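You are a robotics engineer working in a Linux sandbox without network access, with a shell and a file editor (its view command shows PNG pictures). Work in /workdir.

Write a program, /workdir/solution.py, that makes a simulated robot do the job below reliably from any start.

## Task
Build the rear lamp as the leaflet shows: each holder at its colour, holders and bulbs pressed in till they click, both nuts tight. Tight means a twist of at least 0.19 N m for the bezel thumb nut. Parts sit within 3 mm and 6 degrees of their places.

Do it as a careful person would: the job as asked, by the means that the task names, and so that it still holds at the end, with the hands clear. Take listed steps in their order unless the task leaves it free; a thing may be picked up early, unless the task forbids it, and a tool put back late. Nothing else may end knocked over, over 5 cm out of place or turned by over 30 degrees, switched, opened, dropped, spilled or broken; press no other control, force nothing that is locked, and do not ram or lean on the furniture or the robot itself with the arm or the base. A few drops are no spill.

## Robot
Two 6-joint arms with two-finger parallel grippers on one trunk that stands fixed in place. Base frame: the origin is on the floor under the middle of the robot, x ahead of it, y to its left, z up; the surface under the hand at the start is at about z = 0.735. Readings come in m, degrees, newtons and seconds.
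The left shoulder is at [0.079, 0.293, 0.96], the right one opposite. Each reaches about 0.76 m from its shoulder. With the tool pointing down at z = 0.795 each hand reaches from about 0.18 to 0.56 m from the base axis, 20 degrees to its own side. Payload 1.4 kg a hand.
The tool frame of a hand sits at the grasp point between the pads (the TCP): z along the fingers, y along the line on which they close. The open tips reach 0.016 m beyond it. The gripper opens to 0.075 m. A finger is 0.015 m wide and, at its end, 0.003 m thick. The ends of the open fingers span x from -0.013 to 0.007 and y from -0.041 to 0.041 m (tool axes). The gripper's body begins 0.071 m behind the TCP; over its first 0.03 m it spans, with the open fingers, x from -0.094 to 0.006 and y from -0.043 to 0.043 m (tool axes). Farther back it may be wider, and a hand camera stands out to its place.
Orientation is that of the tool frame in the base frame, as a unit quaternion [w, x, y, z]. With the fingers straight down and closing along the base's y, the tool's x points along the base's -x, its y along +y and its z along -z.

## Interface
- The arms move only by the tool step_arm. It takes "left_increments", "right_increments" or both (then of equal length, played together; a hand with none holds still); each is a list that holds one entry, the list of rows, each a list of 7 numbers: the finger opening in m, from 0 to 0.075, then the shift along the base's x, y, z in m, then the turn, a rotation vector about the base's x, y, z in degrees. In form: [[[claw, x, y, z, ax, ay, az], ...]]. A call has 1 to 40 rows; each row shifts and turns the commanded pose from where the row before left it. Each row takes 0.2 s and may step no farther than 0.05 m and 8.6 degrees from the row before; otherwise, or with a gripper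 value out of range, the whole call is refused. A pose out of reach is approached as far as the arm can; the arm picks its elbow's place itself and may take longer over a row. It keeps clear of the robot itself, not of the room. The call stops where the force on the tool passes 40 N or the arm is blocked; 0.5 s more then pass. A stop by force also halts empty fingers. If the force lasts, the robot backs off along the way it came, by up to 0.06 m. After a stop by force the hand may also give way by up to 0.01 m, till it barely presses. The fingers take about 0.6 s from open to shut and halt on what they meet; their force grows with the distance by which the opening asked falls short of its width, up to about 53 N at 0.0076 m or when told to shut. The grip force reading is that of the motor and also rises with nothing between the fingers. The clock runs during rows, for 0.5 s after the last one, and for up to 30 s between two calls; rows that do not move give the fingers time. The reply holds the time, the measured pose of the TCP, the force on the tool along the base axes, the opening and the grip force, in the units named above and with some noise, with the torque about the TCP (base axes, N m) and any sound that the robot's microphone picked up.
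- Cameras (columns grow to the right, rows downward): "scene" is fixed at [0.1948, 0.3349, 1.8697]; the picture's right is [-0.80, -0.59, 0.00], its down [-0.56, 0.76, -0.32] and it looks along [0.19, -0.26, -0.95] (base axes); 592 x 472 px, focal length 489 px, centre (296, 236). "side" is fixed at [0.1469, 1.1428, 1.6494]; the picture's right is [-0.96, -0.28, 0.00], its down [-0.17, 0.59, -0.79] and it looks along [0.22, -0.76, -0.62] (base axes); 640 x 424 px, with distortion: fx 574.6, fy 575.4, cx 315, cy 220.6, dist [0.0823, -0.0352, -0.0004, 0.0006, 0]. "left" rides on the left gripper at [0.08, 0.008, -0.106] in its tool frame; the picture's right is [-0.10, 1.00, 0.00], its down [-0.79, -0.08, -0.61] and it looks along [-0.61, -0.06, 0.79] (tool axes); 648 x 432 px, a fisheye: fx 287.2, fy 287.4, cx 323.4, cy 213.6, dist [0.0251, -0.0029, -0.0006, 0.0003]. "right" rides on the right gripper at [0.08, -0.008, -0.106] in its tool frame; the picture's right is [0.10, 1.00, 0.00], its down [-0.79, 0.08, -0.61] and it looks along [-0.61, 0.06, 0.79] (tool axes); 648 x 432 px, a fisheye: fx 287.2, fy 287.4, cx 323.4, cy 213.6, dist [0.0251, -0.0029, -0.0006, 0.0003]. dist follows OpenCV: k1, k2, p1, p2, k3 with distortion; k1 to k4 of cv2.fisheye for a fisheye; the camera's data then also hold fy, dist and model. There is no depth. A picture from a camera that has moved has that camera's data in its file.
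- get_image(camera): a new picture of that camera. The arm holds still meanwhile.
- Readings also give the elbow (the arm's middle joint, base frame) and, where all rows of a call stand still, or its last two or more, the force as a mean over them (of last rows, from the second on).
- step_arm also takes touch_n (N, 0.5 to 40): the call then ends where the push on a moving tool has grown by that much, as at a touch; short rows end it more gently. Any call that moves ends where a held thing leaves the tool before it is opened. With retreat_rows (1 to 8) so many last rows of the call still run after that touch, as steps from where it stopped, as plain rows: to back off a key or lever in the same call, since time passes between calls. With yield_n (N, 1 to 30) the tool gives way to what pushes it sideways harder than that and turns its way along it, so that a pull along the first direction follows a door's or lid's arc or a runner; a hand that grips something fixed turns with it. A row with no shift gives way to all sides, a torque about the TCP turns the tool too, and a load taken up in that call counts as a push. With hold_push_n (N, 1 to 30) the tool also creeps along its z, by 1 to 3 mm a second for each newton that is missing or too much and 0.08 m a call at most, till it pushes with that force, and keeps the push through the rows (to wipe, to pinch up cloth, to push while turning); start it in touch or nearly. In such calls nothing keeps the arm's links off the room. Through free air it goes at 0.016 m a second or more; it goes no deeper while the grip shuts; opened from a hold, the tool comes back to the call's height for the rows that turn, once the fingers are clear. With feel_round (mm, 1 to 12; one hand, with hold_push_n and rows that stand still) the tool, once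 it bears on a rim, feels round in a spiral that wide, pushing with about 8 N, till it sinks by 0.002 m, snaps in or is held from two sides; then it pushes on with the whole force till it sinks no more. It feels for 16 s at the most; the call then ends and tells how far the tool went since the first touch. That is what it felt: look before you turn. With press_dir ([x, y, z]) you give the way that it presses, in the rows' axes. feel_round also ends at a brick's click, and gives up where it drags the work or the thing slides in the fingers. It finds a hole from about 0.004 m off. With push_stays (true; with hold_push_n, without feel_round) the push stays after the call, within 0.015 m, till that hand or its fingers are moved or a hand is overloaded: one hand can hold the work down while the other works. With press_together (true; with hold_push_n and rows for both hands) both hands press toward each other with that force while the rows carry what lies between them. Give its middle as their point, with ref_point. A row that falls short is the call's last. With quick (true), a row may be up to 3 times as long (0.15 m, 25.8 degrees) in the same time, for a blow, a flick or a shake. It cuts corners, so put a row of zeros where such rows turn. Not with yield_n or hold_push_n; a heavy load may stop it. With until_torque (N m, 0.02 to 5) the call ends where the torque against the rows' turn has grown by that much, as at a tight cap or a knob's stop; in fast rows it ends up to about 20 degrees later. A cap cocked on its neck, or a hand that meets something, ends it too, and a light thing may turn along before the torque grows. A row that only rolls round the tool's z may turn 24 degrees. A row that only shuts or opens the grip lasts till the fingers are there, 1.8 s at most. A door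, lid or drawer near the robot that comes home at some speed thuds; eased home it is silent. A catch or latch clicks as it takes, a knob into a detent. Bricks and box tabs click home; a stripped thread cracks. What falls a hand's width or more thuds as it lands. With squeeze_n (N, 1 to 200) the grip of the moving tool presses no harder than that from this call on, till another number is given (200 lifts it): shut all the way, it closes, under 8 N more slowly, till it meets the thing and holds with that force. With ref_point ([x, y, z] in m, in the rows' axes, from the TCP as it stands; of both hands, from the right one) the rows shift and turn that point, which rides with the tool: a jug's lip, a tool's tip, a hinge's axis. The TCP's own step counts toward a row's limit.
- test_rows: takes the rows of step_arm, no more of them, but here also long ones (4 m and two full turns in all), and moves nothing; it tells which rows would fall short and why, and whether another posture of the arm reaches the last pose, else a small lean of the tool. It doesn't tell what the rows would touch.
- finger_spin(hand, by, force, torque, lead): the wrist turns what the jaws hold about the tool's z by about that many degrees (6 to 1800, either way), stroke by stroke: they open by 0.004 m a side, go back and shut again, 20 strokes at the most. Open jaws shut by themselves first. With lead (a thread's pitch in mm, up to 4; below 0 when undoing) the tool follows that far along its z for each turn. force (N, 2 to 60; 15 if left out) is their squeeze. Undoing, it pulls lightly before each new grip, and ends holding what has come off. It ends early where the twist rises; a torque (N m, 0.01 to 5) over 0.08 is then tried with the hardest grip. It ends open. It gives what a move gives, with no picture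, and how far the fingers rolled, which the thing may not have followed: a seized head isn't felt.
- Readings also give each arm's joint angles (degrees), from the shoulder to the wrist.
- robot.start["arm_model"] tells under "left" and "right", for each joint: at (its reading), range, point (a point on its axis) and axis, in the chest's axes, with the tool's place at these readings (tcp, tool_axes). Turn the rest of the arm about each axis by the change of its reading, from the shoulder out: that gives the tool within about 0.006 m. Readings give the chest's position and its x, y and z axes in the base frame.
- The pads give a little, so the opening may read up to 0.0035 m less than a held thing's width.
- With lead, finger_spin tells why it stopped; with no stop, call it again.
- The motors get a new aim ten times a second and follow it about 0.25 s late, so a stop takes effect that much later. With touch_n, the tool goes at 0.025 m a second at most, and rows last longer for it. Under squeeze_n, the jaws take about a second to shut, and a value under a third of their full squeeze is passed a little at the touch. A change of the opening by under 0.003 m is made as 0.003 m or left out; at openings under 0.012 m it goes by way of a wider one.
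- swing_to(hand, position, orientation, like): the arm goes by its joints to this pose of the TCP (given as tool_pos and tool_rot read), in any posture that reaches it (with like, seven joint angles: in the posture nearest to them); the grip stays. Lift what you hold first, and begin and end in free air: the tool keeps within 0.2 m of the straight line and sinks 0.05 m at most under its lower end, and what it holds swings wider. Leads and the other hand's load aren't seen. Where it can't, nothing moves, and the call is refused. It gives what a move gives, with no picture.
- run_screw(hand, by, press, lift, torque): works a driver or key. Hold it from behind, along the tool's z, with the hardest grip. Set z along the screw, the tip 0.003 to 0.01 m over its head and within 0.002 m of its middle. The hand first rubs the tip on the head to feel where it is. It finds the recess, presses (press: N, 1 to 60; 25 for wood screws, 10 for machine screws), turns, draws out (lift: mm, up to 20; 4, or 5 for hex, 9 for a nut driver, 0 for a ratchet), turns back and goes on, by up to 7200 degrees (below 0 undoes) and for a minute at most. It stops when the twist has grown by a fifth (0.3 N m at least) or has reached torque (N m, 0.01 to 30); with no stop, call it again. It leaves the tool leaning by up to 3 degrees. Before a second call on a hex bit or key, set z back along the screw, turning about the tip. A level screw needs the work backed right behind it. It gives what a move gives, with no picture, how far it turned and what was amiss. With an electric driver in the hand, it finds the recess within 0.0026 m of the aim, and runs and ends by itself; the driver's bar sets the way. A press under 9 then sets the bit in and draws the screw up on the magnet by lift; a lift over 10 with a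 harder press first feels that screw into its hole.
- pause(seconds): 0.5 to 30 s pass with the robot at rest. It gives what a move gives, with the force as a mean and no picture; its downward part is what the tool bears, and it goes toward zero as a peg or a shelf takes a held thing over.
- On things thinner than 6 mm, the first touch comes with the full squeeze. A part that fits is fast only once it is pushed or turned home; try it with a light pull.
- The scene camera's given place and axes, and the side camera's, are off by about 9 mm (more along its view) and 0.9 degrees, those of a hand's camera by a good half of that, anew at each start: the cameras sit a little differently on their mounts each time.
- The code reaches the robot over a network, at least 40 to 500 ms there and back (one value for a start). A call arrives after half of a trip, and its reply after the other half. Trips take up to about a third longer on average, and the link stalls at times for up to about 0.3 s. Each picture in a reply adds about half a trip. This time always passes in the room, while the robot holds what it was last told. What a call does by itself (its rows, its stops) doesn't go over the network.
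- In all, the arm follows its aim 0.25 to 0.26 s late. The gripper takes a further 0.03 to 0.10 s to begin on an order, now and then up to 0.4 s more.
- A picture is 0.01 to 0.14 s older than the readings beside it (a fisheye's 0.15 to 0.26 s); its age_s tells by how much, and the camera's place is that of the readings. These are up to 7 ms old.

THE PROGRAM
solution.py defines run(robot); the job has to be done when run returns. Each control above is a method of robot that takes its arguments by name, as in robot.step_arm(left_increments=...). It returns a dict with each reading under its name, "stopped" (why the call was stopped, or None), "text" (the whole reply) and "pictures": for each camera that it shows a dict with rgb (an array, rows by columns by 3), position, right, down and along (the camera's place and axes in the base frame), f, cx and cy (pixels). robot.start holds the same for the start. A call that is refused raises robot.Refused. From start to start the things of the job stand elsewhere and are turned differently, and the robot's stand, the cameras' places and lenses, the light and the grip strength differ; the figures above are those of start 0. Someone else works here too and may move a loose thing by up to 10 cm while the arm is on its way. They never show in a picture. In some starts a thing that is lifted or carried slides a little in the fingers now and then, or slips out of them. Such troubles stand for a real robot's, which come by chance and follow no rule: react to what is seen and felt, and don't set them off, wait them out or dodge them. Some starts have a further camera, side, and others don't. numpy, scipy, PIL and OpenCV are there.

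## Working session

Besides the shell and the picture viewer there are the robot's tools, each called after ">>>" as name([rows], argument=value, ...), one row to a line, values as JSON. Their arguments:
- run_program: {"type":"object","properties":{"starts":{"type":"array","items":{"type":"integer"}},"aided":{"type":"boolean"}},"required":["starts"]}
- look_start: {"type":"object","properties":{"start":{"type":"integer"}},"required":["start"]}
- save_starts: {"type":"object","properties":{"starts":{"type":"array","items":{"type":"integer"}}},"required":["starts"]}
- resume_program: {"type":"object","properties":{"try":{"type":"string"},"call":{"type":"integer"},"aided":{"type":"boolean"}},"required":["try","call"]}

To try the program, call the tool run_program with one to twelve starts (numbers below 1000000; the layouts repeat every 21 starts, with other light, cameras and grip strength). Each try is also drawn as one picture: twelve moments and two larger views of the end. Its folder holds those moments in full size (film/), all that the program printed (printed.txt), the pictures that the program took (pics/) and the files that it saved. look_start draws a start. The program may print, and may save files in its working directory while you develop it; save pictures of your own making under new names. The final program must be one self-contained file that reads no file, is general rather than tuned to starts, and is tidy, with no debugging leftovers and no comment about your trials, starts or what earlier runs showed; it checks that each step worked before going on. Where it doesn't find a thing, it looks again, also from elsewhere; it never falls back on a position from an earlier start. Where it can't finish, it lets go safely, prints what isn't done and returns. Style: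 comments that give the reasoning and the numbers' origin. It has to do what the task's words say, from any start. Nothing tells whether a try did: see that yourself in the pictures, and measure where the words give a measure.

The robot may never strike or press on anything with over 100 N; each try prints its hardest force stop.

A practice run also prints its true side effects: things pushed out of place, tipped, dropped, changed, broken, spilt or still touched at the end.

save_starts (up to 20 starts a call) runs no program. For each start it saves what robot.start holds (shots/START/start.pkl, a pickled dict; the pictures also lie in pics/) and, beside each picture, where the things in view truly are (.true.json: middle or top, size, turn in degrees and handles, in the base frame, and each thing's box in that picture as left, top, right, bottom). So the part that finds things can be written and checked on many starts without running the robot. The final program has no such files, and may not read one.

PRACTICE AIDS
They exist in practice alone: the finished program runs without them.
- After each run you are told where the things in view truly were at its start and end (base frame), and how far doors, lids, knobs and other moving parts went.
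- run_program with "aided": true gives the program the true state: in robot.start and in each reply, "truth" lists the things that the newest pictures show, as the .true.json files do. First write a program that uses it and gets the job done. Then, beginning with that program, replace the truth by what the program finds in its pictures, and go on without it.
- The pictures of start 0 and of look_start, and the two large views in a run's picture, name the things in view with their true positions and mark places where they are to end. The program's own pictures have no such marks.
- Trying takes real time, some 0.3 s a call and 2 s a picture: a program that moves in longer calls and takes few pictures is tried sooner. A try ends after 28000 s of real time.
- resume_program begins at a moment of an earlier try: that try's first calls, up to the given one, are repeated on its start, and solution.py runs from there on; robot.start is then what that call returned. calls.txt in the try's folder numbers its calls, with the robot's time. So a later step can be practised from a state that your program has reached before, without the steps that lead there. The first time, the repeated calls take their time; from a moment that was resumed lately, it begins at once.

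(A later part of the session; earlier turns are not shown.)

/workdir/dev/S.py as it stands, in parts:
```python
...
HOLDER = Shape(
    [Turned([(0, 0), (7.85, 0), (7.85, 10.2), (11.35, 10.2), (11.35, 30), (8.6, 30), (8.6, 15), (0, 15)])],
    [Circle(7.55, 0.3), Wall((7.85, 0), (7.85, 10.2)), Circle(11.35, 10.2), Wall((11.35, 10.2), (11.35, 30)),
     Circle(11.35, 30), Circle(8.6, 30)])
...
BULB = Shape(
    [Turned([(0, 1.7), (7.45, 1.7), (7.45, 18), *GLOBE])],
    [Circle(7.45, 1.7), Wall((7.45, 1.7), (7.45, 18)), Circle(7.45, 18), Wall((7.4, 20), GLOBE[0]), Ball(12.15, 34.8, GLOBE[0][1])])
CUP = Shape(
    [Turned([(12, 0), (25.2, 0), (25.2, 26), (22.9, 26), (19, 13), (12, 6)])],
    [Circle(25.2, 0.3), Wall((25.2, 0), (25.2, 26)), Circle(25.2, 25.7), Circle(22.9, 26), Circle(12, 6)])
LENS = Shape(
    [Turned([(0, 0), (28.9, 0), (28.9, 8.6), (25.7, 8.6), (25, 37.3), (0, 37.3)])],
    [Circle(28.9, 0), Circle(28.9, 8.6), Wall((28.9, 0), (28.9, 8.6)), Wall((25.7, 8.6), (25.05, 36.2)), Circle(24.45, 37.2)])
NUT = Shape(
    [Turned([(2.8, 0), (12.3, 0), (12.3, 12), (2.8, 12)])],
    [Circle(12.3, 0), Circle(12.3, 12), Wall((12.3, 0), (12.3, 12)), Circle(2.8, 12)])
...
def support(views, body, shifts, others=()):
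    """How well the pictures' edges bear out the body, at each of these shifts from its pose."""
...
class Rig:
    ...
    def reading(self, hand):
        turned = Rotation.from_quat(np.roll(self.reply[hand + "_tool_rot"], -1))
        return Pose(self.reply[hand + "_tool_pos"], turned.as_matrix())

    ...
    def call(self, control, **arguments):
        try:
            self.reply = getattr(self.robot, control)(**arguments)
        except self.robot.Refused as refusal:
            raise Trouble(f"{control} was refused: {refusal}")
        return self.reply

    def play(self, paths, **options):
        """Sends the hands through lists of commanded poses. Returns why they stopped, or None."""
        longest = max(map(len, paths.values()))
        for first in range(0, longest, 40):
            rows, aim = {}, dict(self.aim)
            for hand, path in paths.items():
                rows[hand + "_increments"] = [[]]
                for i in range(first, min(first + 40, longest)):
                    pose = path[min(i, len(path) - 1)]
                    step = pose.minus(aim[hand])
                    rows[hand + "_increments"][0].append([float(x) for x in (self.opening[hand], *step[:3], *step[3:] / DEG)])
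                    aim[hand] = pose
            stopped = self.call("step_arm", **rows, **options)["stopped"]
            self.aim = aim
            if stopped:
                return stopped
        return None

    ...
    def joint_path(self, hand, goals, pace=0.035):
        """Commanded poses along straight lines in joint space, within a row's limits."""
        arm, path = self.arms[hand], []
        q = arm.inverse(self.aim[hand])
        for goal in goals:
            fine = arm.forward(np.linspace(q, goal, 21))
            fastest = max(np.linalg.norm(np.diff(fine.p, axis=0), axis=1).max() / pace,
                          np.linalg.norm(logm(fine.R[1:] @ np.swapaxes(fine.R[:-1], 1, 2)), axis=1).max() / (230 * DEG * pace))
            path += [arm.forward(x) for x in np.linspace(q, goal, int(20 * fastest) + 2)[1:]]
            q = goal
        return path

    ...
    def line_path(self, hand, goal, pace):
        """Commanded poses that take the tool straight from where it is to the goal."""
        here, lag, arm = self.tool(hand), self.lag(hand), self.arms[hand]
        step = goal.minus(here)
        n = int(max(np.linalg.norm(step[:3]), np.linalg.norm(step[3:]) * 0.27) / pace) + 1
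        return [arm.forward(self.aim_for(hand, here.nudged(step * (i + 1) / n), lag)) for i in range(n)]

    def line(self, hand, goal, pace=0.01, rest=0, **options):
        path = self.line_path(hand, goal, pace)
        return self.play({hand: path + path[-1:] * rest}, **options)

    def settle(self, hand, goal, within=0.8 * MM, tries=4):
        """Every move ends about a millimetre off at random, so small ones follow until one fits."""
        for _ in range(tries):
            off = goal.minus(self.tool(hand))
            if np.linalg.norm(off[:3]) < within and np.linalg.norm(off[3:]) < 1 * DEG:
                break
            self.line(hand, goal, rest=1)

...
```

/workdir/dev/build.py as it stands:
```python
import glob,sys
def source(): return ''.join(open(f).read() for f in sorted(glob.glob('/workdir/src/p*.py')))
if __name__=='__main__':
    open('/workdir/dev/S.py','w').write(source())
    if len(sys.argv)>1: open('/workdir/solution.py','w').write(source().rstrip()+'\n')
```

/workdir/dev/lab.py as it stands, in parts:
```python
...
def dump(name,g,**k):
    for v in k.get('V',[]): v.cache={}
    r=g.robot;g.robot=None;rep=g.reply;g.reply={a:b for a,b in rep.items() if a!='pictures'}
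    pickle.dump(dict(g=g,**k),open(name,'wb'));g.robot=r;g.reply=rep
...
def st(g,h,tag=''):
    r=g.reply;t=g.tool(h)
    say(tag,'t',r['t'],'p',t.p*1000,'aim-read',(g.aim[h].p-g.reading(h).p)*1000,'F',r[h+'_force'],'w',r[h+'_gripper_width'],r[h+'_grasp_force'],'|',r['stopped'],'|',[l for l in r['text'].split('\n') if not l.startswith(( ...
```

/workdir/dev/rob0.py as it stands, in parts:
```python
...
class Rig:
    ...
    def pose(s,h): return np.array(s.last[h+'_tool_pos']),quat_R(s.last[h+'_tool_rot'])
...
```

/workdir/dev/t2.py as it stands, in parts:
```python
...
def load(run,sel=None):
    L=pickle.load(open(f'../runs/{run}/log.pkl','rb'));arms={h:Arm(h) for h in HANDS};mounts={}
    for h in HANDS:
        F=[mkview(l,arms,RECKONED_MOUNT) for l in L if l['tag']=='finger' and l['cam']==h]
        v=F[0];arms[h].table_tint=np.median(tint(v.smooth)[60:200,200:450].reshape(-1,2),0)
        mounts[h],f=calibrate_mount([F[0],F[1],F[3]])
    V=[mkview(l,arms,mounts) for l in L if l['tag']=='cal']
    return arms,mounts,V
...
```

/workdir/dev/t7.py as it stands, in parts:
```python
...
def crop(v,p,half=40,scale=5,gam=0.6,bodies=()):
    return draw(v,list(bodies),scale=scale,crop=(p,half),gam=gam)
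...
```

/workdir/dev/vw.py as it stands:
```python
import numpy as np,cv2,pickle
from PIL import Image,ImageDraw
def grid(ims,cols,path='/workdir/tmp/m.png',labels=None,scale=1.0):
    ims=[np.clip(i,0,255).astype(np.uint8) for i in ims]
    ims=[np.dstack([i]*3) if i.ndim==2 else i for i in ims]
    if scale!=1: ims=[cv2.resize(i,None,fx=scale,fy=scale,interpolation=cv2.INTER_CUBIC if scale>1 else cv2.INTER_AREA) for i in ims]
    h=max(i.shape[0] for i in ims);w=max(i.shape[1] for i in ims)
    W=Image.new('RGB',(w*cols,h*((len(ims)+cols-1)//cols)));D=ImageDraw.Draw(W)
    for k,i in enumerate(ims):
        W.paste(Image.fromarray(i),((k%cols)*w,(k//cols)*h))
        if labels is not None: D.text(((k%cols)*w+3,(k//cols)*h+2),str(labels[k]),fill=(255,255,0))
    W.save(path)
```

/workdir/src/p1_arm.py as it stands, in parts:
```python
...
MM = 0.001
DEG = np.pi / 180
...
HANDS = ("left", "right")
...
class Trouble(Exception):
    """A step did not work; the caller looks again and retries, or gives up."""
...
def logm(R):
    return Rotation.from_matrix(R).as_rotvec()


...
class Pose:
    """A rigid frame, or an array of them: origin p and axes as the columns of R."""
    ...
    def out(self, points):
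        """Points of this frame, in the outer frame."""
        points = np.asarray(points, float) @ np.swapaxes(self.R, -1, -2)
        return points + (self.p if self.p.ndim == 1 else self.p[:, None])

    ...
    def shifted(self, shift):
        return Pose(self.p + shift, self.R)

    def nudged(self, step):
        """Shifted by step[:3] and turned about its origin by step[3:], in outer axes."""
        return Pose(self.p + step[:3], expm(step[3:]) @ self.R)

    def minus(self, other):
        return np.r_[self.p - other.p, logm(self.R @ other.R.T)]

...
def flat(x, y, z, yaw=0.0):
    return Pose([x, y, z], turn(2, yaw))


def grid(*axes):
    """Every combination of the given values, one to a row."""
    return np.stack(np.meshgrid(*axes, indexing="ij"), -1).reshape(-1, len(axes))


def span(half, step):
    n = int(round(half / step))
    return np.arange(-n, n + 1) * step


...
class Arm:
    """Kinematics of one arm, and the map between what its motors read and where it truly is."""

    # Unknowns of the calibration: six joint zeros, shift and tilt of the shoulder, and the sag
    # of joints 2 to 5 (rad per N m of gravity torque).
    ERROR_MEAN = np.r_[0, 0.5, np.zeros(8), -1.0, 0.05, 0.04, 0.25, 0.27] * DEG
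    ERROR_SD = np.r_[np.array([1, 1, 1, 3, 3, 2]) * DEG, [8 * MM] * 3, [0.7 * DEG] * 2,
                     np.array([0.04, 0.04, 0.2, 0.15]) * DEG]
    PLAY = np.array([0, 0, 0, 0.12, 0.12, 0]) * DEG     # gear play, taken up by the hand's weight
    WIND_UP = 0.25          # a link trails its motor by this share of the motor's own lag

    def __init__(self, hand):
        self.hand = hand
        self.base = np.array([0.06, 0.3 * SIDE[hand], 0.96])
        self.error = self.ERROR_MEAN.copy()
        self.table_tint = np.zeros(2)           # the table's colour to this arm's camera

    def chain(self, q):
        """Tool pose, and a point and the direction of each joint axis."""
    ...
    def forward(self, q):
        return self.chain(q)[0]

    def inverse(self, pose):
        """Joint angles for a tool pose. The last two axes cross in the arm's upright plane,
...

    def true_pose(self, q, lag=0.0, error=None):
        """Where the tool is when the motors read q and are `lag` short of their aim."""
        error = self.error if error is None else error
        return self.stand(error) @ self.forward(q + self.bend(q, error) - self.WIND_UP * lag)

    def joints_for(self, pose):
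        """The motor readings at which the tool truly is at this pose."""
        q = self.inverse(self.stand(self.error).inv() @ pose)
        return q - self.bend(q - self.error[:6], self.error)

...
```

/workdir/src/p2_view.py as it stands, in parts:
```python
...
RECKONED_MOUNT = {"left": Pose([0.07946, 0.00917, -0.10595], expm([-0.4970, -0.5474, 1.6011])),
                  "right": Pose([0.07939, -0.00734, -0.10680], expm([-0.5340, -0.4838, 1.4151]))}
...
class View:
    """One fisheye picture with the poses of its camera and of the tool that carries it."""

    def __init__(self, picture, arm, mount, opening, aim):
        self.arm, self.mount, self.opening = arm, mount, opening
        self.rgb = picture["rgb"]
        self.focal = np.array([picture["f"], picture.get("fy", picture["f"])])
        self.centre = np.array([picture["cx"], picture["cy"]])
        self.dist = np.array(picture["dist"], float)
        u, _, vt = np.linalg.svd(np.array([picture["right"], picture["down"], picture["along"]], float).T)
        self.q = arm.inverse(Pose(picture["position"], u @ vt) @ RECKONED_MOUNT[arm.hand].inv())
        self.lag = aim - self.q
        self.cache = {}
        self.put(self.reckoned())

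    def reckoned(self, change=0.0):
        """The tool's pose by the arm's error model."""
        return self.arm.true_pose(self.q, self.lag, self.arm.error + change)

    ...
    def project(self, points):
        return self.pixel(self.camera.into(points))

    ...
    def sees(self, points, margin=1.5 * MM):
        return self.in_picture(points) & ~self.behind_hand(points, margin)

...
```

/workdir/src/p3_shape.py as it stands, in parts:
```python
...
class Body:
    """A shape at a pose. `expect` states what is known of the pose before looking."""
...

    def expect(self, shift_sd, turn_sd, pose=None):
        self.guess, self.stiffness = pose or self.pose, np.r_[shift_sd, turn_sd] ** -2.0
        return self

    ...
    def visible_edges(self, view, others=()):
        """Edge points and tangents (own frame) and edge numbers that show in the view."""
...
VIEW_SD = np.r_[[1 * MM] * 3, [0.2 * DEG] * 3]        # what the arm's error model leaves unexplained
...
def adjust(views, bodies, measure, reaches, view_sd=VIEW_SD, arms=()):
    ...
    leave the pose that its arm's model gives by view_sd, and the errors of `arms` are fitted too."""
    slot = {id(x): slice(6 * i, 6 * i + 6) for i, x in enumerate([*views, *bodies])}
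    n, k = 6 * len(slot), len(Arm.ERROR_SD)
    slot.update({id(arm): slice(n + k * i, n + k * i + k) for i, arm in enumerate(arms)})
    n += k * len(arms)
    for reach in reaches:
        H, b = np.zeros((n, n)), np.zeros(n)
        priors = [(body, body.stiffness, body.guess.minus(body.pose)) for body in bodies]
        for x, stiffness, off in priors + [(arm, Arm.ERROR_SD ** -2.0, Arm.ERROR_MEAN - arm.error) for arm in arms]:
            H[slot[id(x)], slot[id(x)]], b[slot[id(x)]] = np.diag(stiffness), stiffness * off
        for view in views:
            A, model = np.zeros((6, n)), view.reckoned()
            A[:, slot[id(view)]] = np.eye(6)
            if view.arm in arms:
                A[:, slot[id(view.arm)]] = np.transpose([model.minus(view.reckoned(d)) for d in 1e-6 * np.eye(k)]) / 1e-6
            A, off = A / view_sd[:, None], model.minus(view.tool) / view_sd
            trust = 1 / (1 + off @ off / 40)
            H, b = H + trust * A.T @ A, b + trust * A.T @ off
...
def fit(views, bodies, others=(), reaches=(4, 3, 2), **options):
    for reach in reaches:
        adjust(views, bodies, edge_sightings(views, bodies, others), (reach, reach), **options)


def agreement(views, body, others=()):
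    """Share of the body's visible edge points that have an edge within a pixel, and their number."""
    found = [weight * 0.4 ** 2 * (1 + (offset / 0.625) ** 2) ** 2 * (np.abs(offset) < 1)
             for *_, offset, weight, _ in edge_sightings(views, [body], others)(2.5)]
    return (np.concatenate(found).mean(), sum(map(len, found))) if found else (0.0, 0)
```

View /workdir/tmp/m.png

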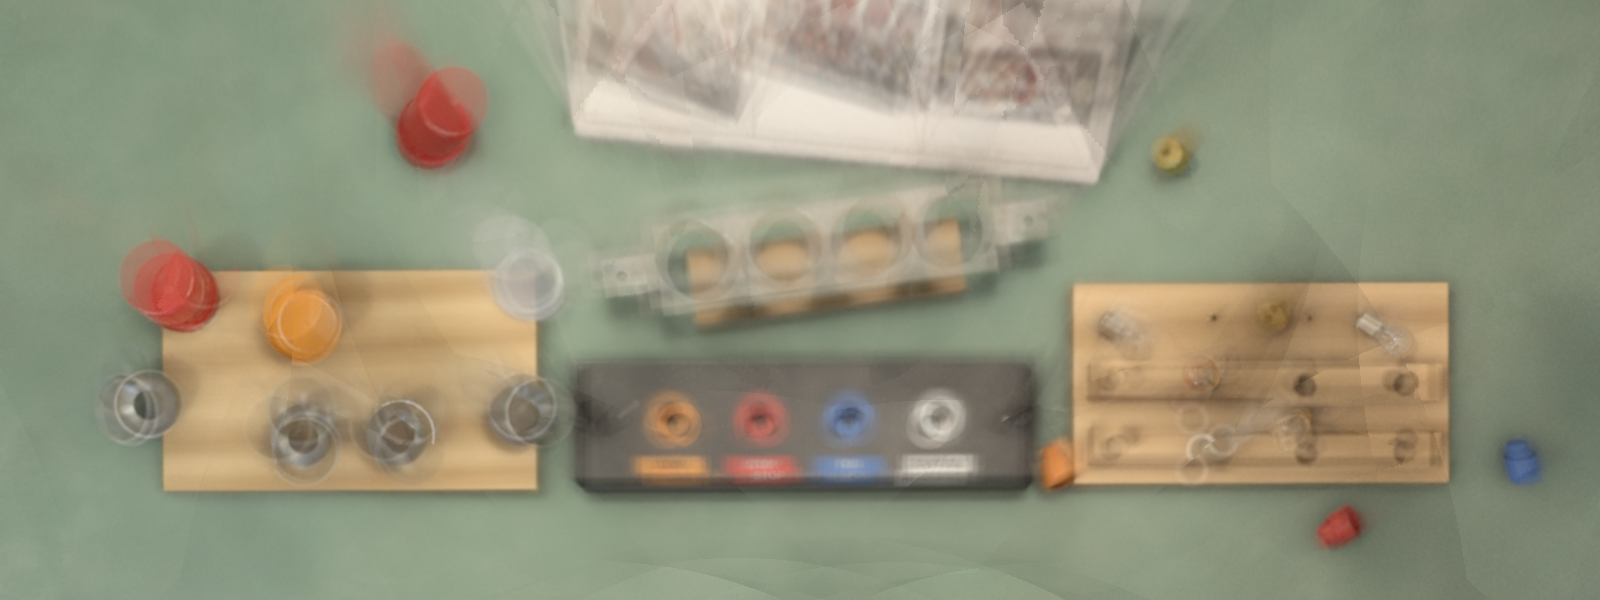

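View /workdir/runs/007_start0/film.png

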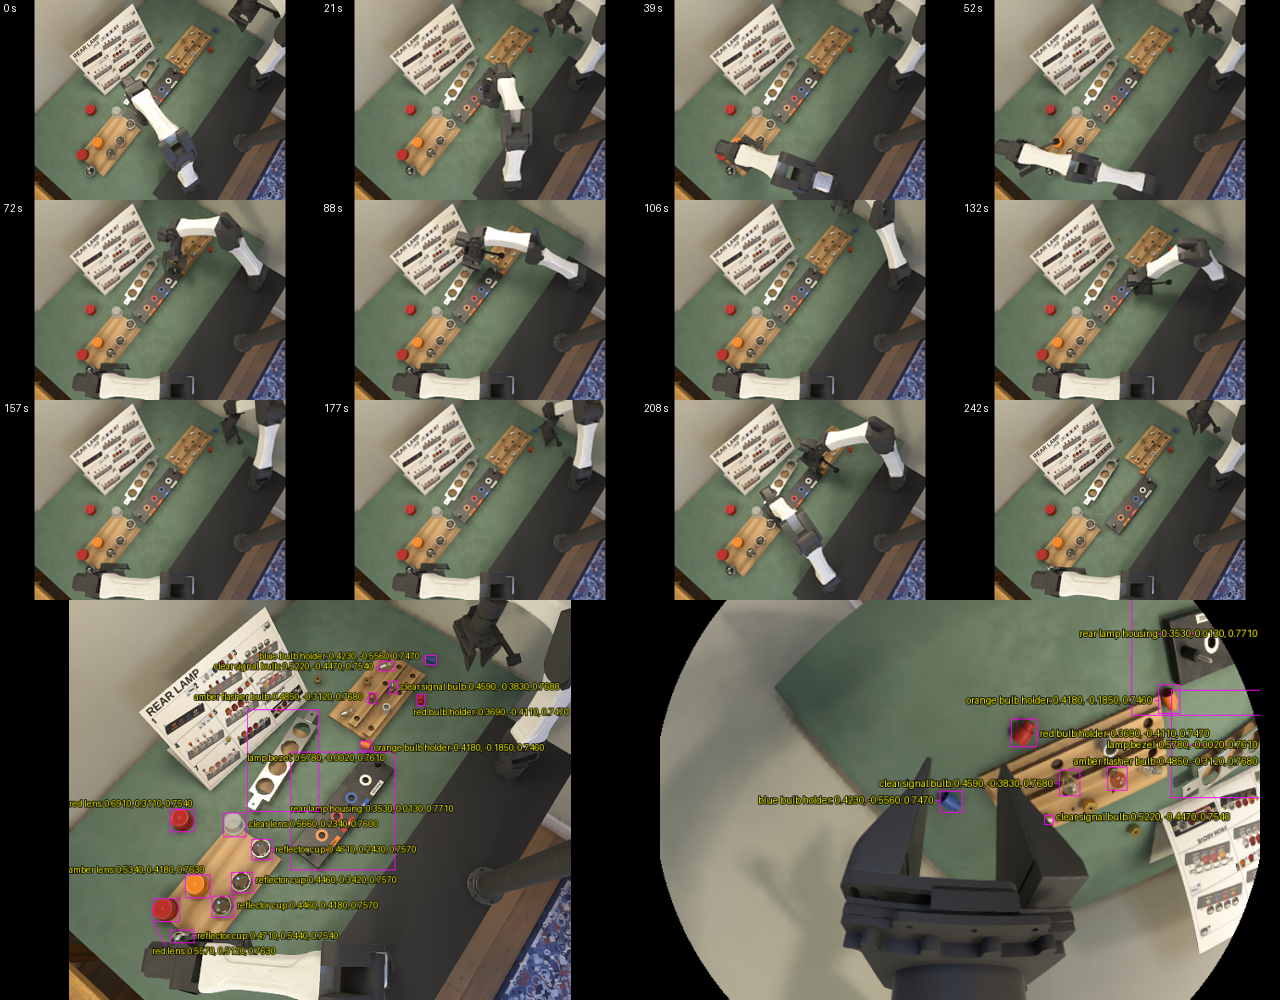

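```bash
cd /workdir && cat runs/007_start0/out.txt | cut -c1-220; ls runs/007_start0/film; sed -n 70,80p runs/007_start0/calls.txt
```

```text
left mount 0.9519230769230769 [ 0.74 -1.23  0.59 -0.09 -0.66  0.72]
right mount 0.9519230769230769 [ 1.71 -5.38 -8.28 -0.48 -0.49 -0.34]
res [0.71 0.7  0.5  0.08 0.08 0.11] [array([    0.83, 10081.  ]), array([   0.77, 1095.  ]), array([   0.87, 3651.  ]), array([   0.79, 4974.  ])]
left [ 0.78 -0.61  0.02  3.6  -2.1  -0.41  0.61  1.26 -7.1   0.14 -1.01  0.09  0.04  0.27  0.26]
right [-0.53  0.17 -0.15  2.77  2.21 -0.13 -0.66 -1.   -4.99 -0.02 -1.24  0.07  0.04  0.26  0.27]
[437.75  16.24 735.06] -89.78668864380845
[476.02 380.66 734.99] -89.7437890584716
[ 474.   -348.39  734.97] -89.80311411336751
[566.22  -0.41 758.99] -82.42822577159967
calls done 112.6
hover t 128.5 p [299.99 -99.51 769.66] aim-read [0.61 1.83 1.39] F [-1.7, -0.7, 0.6] w 0.0 38.2 | None | ["right joints allow a turn about the tool's z of: [120.0, -120.0]"]
touch t 131.2 p [301.35 -96.73 753.37] aim-read [-0.69 -0.88 -9.44] F [0.6, -0.1, 0.4] w 0.0 38.8 | stopped in row 10 (right hand): the force on the tool changed by as much as was asked; the commanded pose now lies on th
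still t 132.5 p [301.24 -96.49 753.24] aim-read [-0.59 -1.08 -9.34] F [-0.1, 0.0, 1.3] w 0.0 38.1 | None | ["right joints allow a turn about the tool's z of: [120.0, -120.0]"]
up3 t 133.6 p [299.77 -97.44 753.51] aim-read [ 0.61 -0.28 -7.14] F [1.0, 0.6, -0.8] w 0.0 38.7 | None | ["right joints allow a turn about the tool's z of: [120.0, -120.0]"]
up3 t 134.7 p [299.74 -97.9  755.65] aim-read [ 0.61  0.12 -6.44] F [0.6, 0.2, -0.5] w 0.0 38.4 | None | ["right joints allow a turn about the tool's z of: [120.0, -120.0]"]
up3 t 135.8 p [299.13 -98.69 758.07] aim-read [ 1.11  0.82 -5.94] F [-0.1, -0.9, -1.5] w 0.0 38.8 | None | ["right joints allow a turn about the tool's z of: [120.0, -120.0]"]
up3 t 136.9 p [299.55 -98.44 761.81] aim-read [ 0.71  0.62 -6.54] F [0.5, 0.4, -0.3] w 0.0 38.2 | None | ["right joints allow a turn about the tool's z of: [120.0, -120.0]"]
up30 t 138.0 p [297.91 -98.82 793.24] aim-read [ 1.71  1.12 -7.64] F [0.7, 0.1, -0.5] w 0.0 38.1 | None | ["right joints allow a turn about the tool's z of: [120.0, -120.0]"]
hover t 143.1 p [ 299.44 -101.67  757.57] aim-read [ 1.04  1.29 -2.34] F [0.3, 0.1, -0.7] w 0.0 37.9 | None | ["right joints allow a turn about the tool's z of: [120.0, -120.0]"]
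hold t 145.8 p [ 300.16 -101.29  748.39] aim-read [0.64 0.99 5.06] F [-2.0, -1.0, 8.7] w 0.0 38.4 | None | ["right joints allow a turn about the tool's z of: [120.0, -120.0]"]
hold t 148.5 p [ 300.34 -101.63  746.93] aim-read [0.54 1.29 6.26] F [-2.6, -1.3, 19.2] w 0.0 38.9 | None | ["right joints allow a turn about the tool's z of: [120.0, -120.0]"]
still t 149.8 p [ 300.34 -101.63  746.93] aim-read [0.54 1.29 6.26] F [-2.5, -2.1, 19.6] w 0.0 37.9 | None | ["right joints allow a turn about the tool's z of: [120.0, -120.0]"]
up30 t 150.9 p [ 299.63 -101.29  742.22] aim-read [ 0.84  0.69 34.06] F [1.1, 0.0, 3.1] w 0.0 38.7 | None | ["right joints allow a turn about the tool's z of: [120.0, -120.0]"]
hover t 161.4 p [ 299.55 -497.53  769.2 ] aim-read [ 0.3  -0.44  3.55] F [0.3, 0.1, 0.2] w 0.0 38.5 | None | ["right joints allow a turn about the tool's z of: [120.0, -120.0]"]
touch t 164.4 p [ 303.86 -502.73  752.7 ] aim-read [-2.94  1.65 -6.87] F [1.4, -0.4, 1.2] w 0.0 37.9 | stopped in row 10 (right hand): the force on the tool changed by as much as was asked; the commanded pose now lies on
still t 165.7 p [ 303.85 -502.61  752.7 ] aim-read [-2.94  1.55 -6.87] F [0.6, -0.8, 1.9] w 0.0 38.4 | None | ["right joints allow a turn about the tool's z of: [120.0, -120.0]"]
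up3 t 166.8 p [ 303.12 -501.62  752.84] aim-read [-2.34  0.75 -4.57] F [1.3, -0.5, -0.6] w 0.0 38.7 | None | ["right joints allow a turn about the tool's z of: [120.0, -120.0]"]
up3 t 167.9 p [ 303.2  -502.49  755.44] aim-read [-2.44  1.45 -4.27] F [0.6, 0.7, -0.6] w 0.0 38.0 | None | ["right joints allow a turn about the tool's z of: [120.0, -120.0]"]
up3 t 169.0 p [ 301.52 -501.06  757.76] aim-read [-1.04  0.25 -3.67] F [-0.5, -0.1, 0.4] w 0.0 38.5 | None | ["right joints allow a turn about the tool's z of: [120.0, -120.0]"]
up3 t 170.1 p [ 300.64 -499.98  760.03] aim-read [-0.34 -0.65 -3.07] F [0.8, 1.2, -0.6] w 0.0 38.0 | None | ["right joints allow a turn about the tool's z of: [120.0, -120.0]"]
up30 t 171.2 p [ 299.61 -498.81  789.71] aim-read [ 0.16 -1.75 -2.77] F [0.8, -0.3, 0.2] w 0.0 38.5 | None | ["right joints allow a turn about the tool's z of: [120.0, -120.0]"]
hover t 173.9 p [ 299.55 -499.58  758.2 ] aim-read [-0.18  0.3  -5.51] F [0.3, 0.1, 0.1] w 0.0 38.2 | None | ["right joints allow a turn about the tool's z of: [120.0, -120.0]"]
hold t 176.6 p [ 298.66 -500.18  748.84] aim-read [0.72 0.8  1.99] F [-1.1, 0.2, 10.4] w 0.0 38.3 | None | ["right joints allow a turn about the tool's z of: [120.0, -120.0]"]
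hold t 179.3 p [ 298.67 -500.74  747.54] aim-read [0.82 1.2  3.09] F [-2.0, 1.7, 19.3] w 0.0 38.3 | None | ["right joints allow a turn about the tool's z of: [120.0, -120.0]"]
still t 180.6 p [ 298.67 -500.74  747.54] aim-read [0.82 1.2  3.09] F [-2.2, 1.9, 18.9] w 0.0 38.7 | None | ["right joints allow a turn about the tool's z of: [120.0, -120.0]"]
up30 t 181.7 p [ 298.58 -500.13  743.43] aim-read [ 0.62  1.   30.39] F [2.4, 0.4, 2.2] w 0.0 38.2 | None | ["right joints allow a turn about the tool's z of: [120.0, -120.0]"]
grip t 217.5 p [437.45 177.24 778.67] aim-read [-2.22  2.65 -0.93] F [-0.1, 1.0, -0.7] w 0.0175 53.4 | None | ["left joints allow a turn about the tool's z of: [140.0, -100.0]"]
grip t 219.0 p [ 438.26 -145.07  777.1 ] aim-read [ 2.34 -0.58  1.63] F [0.3, 0.3, 1.6] w 0.0175 52.8 | None | ["right joints allow a turn about the tool's z of: [100.0, -140.0]"]
lift t 220.5 p [430.54 176.89 777.65] aim-read [ 3.21  3.73 12.42] F [-0.1, -2.1, -0.4] w 0.0175 52.9 | None | ["left joints allow a turn about the tool's z of: [140.0, -100.0]", "right joints allow a turn about the tool
lift t 220.5 p [ 430.02 -145.78  779.18] aim-read [ 8.91 -0.72 14.14] F [0.6, 1.1, -4.0] w 0.0175 52.9 | None | ["left joints allow a turn about the tool's z of: [140.0, -100.0]", "right joints allow a turn about the too
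carry t 225.2 p [337.43 177.38 799.2 ] aim-read [2.65 4.32 5.31] F [2.7, -2.0, -5.1] w 0.0175 53.1 | None | ["left joints allow a turn about the tool's z of: [150.0, -90.0]", "right joints allow a turn about the tool's z
carry t 225.2 p [ 339.52 -145.03  797.12] aim-read [8.   0.43 9.61] F [1.3, 2.4, -4.3] w 0.0175 53.0 | None | ["left joints allow a turn about the tool's z of: [150.0, -90.0]", "right joints allow a turn about the tool's
down t 227.2 p [340.13 176.1  782.12] aim-read [0.51 5.94 1.22] F [-0.6, -0.8, -3.2] w 0.0175 52.8 | None | ["left joints allow a turn about the tool's z of: [150.0, -90.0]", "right joints allow a turn about the tool's z
down t 227.2 p [ 337.76 -146.44  780.94] aim-read [8.96 1.29 6.28] F [0.9, 1.4, -3.8] w 0.0175 52.6 | None | ["left joints allow a turn about the tool's z of: [150.0, -90.0]", "right joints allow a turn about the tool's 
00_0s.png
01_21s.png
02_39s.png
03_52s.png
04_72s.png
05_88s.png
06_106s.png
07_132s.png
08_157s.png
09_177s.png
10_208s.png
11_242s.png
70 106.5 s step_arm
71 106.7 s get_image
72 109.5 s step_arm
73 109.7 s get_image
74 112.6 s step_arm
75 125.2 s step_arm
76 126.3 s step_arm
77 127.4 s step_arm
78 128.5 s step_arm
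79 131.2 s step_arm
80 132.5 s step_arm
```

```bash
cd /workdir/dev && cat > u1.py <<'E'
import json,numpy as np,cv2
from vw import grid as show
im=np.full((520,1400,3),255,np.uint8)
def px(x,y): return (int(700-y*1000),int((0.78-x)*1000))
for s in range(21):
    T=json.load(open(f'../shots/{s}/pics/000_scene.true.json'))['things']
    for t in T:
        n=t['name'];x,y,z=t['centre']
        c=(255,0,0) if 'holder' in n else (0,0,255) if 'bulb' in n else (0,150,0) if 'cup' in n else (200,120,0) if 'lens' in n else (0,0,0)
        cv2.circle(im,px(x,y),4,c,-1 if t['tilt']<5 else 1)
        if 'housing' in n or 'bezel' in n:
            a=np.radians(t['yaw']);d=np.array([np.cos(a),np.sin(a)])*0.18;cv2.line(im,px(x+d[0],y+d[1]),px(x-d[0],y-d[1]),(150,150,150),1)
for x in np.arange(0.3,0.78,0.1): cv2.line(im,px(x,0.7),px(x,-0.7),(220,220,220));cv2.putText(im,f'{x:.1f}',px(x,0.7),0,0.4,(0,0,0))
for y in np.arange(-0.6,0.7,0.1): cv2.putText(im,f'{y:.1f}',px(0.27,y),0,0.4,(0,0,0))
for s in (1,-1):
    for r in (0.485,0.6): cv2.circle(im,px(0.06,0.3*s),int(r*1000),(200,200,255))
show([im],1)
E
python3 u1.py
```

```text
(no output)
```

View /workdir/tmp/m.png

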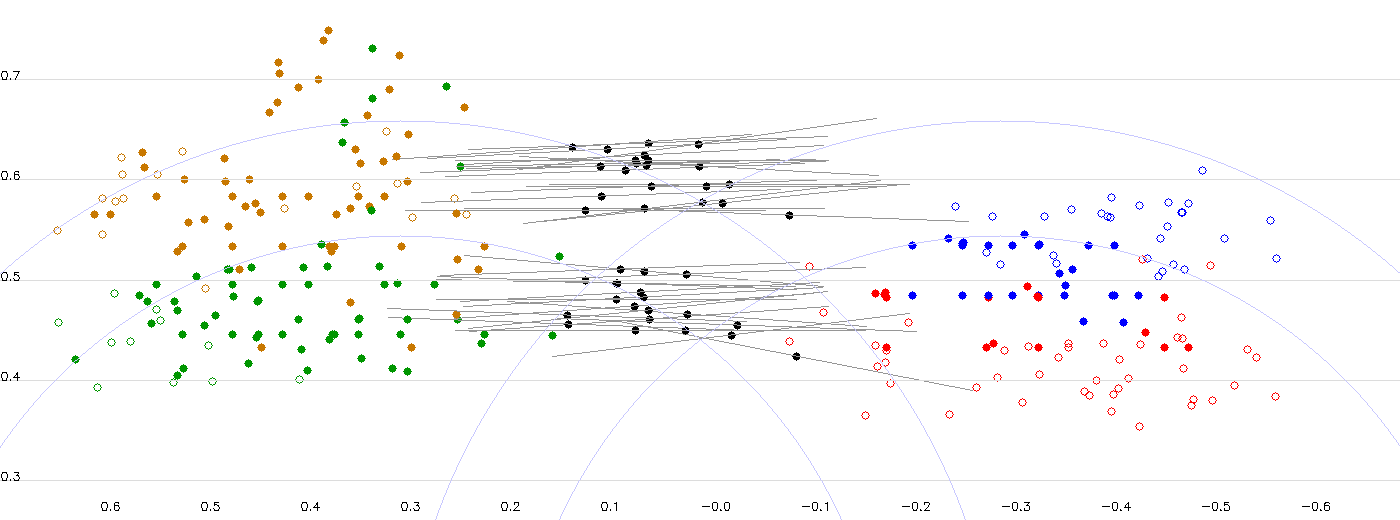

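```bash
cd /workdir && python3 - <<'E'
import re
def sub(f,a,b,n=1):
    s=open(f).read();assert s.count(a)>=1,(f,a);open(f,'w').write(s.replace(a,b) if n==0 else s.replace(a,b,n))
f='src/p1_arm.py'
sub(f,"    WIND_UP = 0.25          # a link trails its motor by this share of the motor's own lag\n","")
sub(f,'''    def true_pose(self, q, lag=0.0, error=None):
        """Where the tool is when the motors read q and are `lag` short of their aim."""''','''    def true_pose(self, q, error=None):
        """Where the tool is when the motors read q."""''')
sub(f," - self.WIND_UP * lag","")
f='src/p2_view.py'
sub(f,"def __init__(self, picture, arm, mount, opening, aim):","def __init__(self, picture, arm, mount, opening):")
sub(f,"        self.lag = aim - self.q\n","")
sub(f,"self.q, self.lag, self.arm.error","self.q, self.arm.error")
f='src/p3_shape.py'
sub(f,'''    def expect(self, shift_sd, turn_sd, pose=None):
        self.guess, self.stiffness = pose or self.pose, np.r_[shift_sd, turn_sd] ** -2.0
''','''    def expect(self, shift_sd, turn_sd, axes=np.eye(3)):
        both = np.kron(np.eye(2), axes)
        self.guess, self.stiffness = self.pose, both * np.r_[shift_sd, turn_sd] ** -2.0 @ both.T
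''')
sub(f,"[(arm, Arm.ERROR_SD ** -2.0, Arm","[(arm, np.diag(Arm.ERROR_SD ** -2.0), Arm")
sub(f,"= np.diag(stiffness), stiffness * off","= stiffness, stiffness @ off")
E
cat > src/p6_rig.py <<'E'
# ----------------------------------------------------------------------------------------------
# Moving. Poses are true ones; the arm's model turns them into what the motors have to read.
# ----------------------------------------------------------------------------------------------

WIDE = 0.075


class Rig:
    def __init__(self, robot):
        self.robot, self.reply = robot, robot.start
        self.arms = {hand: Arm(hand) for hand in HANDS}
        self.mount = dict(RECKONED_MOUNT)
        self.aim = {hand: self.reading(hand) for hand in HANDS}       # the commanded poses
        self.drift = {hand: np.zeros(6) for hand in HANDS}            # the model's error just here
        self.opening = {hand: WIDE for hand in HANDS}

    def reading(self, hand):
        turned = Rotation.from_quat(np.roll(self.reply[hand + "_tool_rot"], -1))
        return Pose(self.reply[hand + "_tool_pos"], turned.as_matrix())

    def joints(self, hand):
        return self.arms[hand].inverse(self.reading(hand))

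    def tool(self, hand):
        return self.arms[hand].true_pose(self.joints(hand)).nudged(self.drift[hand])

    def width(self, hand):
        return self.reply[hand + "_gripper_width"]

    def force(self, hand):
        return np.array(self.reply.get(hand + "_mean force") or self.reply[hand + "_force"])

    def look(self, hand):
        picture = self.robot.get_image(camera=hand)["pictures"][hand]
        return View(picture, self.arms[hand], self.mount[hand], self.width(hand))

    def trust(self, view):
        """Moves from here on start at the place where this view was found to be."""
        self.drift[view.arm.hand] = view.tool.minus(view.reckoned())

    def call(self, control, **arguments):
        try:
            self.reply = getattr(self.robot, control)(**arguments)
        except self.robot.Refused as refusal:
            raise Trouble(f"{control} was refused: {refusal}")
        return self.reply

    def play(self, paths, **options):
        """Sends the hands through lists of commanded poses. Returns why they stopped, or None."""
        longest = max(map(len, paths.values()))
        for first in range(0, longest, 40):
            rows, passed = {}, {hand: [self.aim[hand]] for hand in paths}
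            for hand, path in paths.items():
                passed[hand] += [path[min(i, len(path) - 1)] for i in range(first, min(first + 40, longest))]
                steps = [b.minus(a) for a, b in zip(passed[hand], passed[hand][1:])]
                rows[hand + "_increments"] = [[[self.opening[hand], *map(float, s[:3]), *map(float, s[3:] / DEG)] for s in steps]]
            stopped = self.call("step_arm", **rows, **options)["stopped"]
            for hand in paths:          # after a stop, the command stays as far along as the tool got
                off = [np.linalg.norm(pose.minus(self.reading(hand)) * np.repeat([1, 0.2], 3)) for pose in passed[hand]]
                self.aim[hand] = passed[hand][np.argmin(off) if stopped else -1]
            if stopped:
                return stopped
        return None

    def joint_path(self, hand, goals, pace=0.035):
        """Commanded poses along straight lines in joint space, within a row's limits."""
        arm, path = self.arms[hand], []
        q = arm.inverse(self.aim[hand])
        for goal in goals:
            fine = arm.forward(np.linspace(q, goal, 21))
            fastest = max(np.linalg.norm(np.diff(fine.p, axis=0), axis=1).max() / pace,
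                          np.linalg.norm(logm(fine.R[1:] @ np.swapaxes(fine.R[:-1], 1, 2)), axis=1).max() / (230 * DEG * pace))
            path += [arm.forward(x) for x in np.linspace(q, goal, int(20 * fastest) + 2)[1:]]
            q = goal
        return path

    def go(self, hand, *poses, pace=0.035, rest=2, **options):
        self.drift[hand] = np.zeros(6)
        path = self.joint_path(hand, [self.arms[hand].joints_for(pose) for pose in poses], pace)
        return self.play({hand: path + path[-1:] * rest}, **options)

    def line_path(self, hand, goal, pace):
        """Commanded poses that take the tool straight from where it is to the goal."""
        arm, here = self.arms[hand], self.tool(hand)
        step, lag = goal.minus(here), arm.inverse(self.aim[hand]) - self.joints(hand)
        n = int(max(np.linalg.norm(step[:3]), np.linalg.norm(step[3:]) * 0.27) / pace) + 1
        return [arm.forward(arm.joints_for(here.nudged(step * (i + 1) / n).nudged(-self.drift[hand])) + lag) for i in range(n)]

    def line(self, hand, goal, pace=0.01, rest=1, **options):
        path = self.line_path(hand, goal, pace)
        return self.play({hand: path + path[-1:] * rest}, **options)

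    def shift(self, hand, shift, pace=0.01, rest=2, **options):
        """Moves the command itself, whatever the tool does: the arm is a spring."""
        n = int(np.linalg.norm(shift) / pace) + 1
        path = [self.aim[hand].shifted(np.multiply(shift, (i + 1) / n)) for i in range(n)]
        return self.play({hand: path + path[-1:] * rest}, **options)

    def settle(self, hand, goal, within=0.8 * MM, tries=4):
        """Every move ends about a millimetre off at random, so small ones follow until one fits."""
        for _ in range(tries):
            off = goal.minus(self.tool(hand))
            if np.linalg.norm(off[:3]) < within and np.linalg.norm(off[3:]) < 1 * DEG:
                break
            self.line(hand, goal)

    def set_fingers(self, hand, opening, **options):
        self.opening[hand] = float(np.clip(opening, 0, WIDE))
        self.play({hand: [self.aim[hand]] * 3}, **options)


E
python3 dev/build.py
cat >> dev/lab.py <<'E'
def locate(views,body,others=(),r=0.006,step=0.0015,zs=(0,)):
    sh=grid(span(r,step),span(r,step),zs);s=support(views,body,sh,others);body.pose=body.pose.shifted(sh[s.argmax()]);return s.max()
def near(V,p,n=6):
    return sorted([v for v in V if v.sees(p[None]).all()],key=lambda v:np.linalg.norm(v.camera.p-p))[:n]
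def shot(name,views,bodies,others=(),crop=None,scale=2):
    import vw
    ims=[]
    for v in views:
        im=(255*(v.rgb/255)**0.7).astype(np.uint8);o=np.zeros(2)
        if crop is not None:
            o=np.round(v.project(crop[0])-crop[1]).astype(int);im=cv2.warpAffine(im,np.float32([[1,0,-o[0]],[0,1,-o[1]]]),(2*crop[1],2*crop[1]))
        im=cv2.resize(im,None,fx=scale,fy=scale,interpolation=cv2.INTER_CUBIC)
        for b in bodies:
            l,t,n=b.visible_edges(v,[*bodies,*others])
            for u in (v.project(b.pose.out(l))-o+0.5)*scale-0.5: cv2.circle(im,(int(u[0]*8),int(u[1]*8)),7,(255,0,255),-1,cv2.LINE_AA,3)
        ims.append(im)
    if name: vw.grid(ims,min(len(ims),4),name)
    return ims
E
cd dev && cat > u2.py <<'E'
from lab import *
d=pickle.load(open('../runs/007_start0/state.pkl','rb'));V=d['V'];B=d['B'];H,board,rack,bez=B
P={}
def add(n,shape,p,r=0.01):
    b=Body(shape,flat(*p));U=near(V,b.middle);s=locate(U,b,B,r);b.expect([5*MM,5*MM,2*MM],[2*DEG]*3);fit(U,[b],B,view_sd=VIEW_SD/30);print(n,s,b.pose.p*1000,b.pose.axis,agreement(U,b,B));P[n]=b
    return shot(None,U[:2],[b],B,(b.middle,40),3)
ims=add('white',HOLDER,rack.pose.out([-0.038,-0.052,0.009]),0.003)
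ims+=add('amber',BULB,rack.pose.out([-0.038,0,0.009]),0.003)
ims+=add('b2',BULB,rack.pose.out([0.038,-0.052,0.009]),0.003)
ims+=add('cup',CUP,[0.434,0.342,0.744])
ims+=add('lens',LENS,[0.522,0.418,0.744])
ims+=add('nut',NUT,[0.657,-0.275,0.735],0.015)
ims+=add('nut2',NUT,[0.525,-0.36,0.744],0.015)
import vw;vw.grid(ims,6)
pickle.dump(P,open('../tmp/parts0.pkl','wb'))
E
python3 u2.py
```

```text
white 0.5709803866356918 [ 421.76 -312.02  744.96] [-0.    0.03  1.  ] (np.float64(0.7969145082105601), 487)
amber 0.3193207618974822 [ 474.77 -309.27  744.14] [-0.04 -0.02  1.  ] (np.float64(0.550331055867992), 298)
b2 0.16578285587367728 [ 423.19 -389.77  743.7 ] [0. 0. 1.] (np.float64(0.23264949305547275), 307)
cup 0.5805041920055043 [431.29 343.36 743.38] [-0.  0.  1.] (np.float64(0.7132596496017587), 745)
lens 0.6083600077244163 [520.32 419.04 743.64] [-0.01  0.01  1.  ] (np.float64(0.7230977019850622), 570)
nut 0.3940560022989909 [ 654.68 -278.4   737.01] [0.04 0.07 1.  ] (np.float64(0.46186254019367284), 290)
nut2 0.24879680330103093 [ 526.34 -359.7   745.83] [-0.03 -0.01  1.  ] (np.float64(0.41022004936866535), 416)
```

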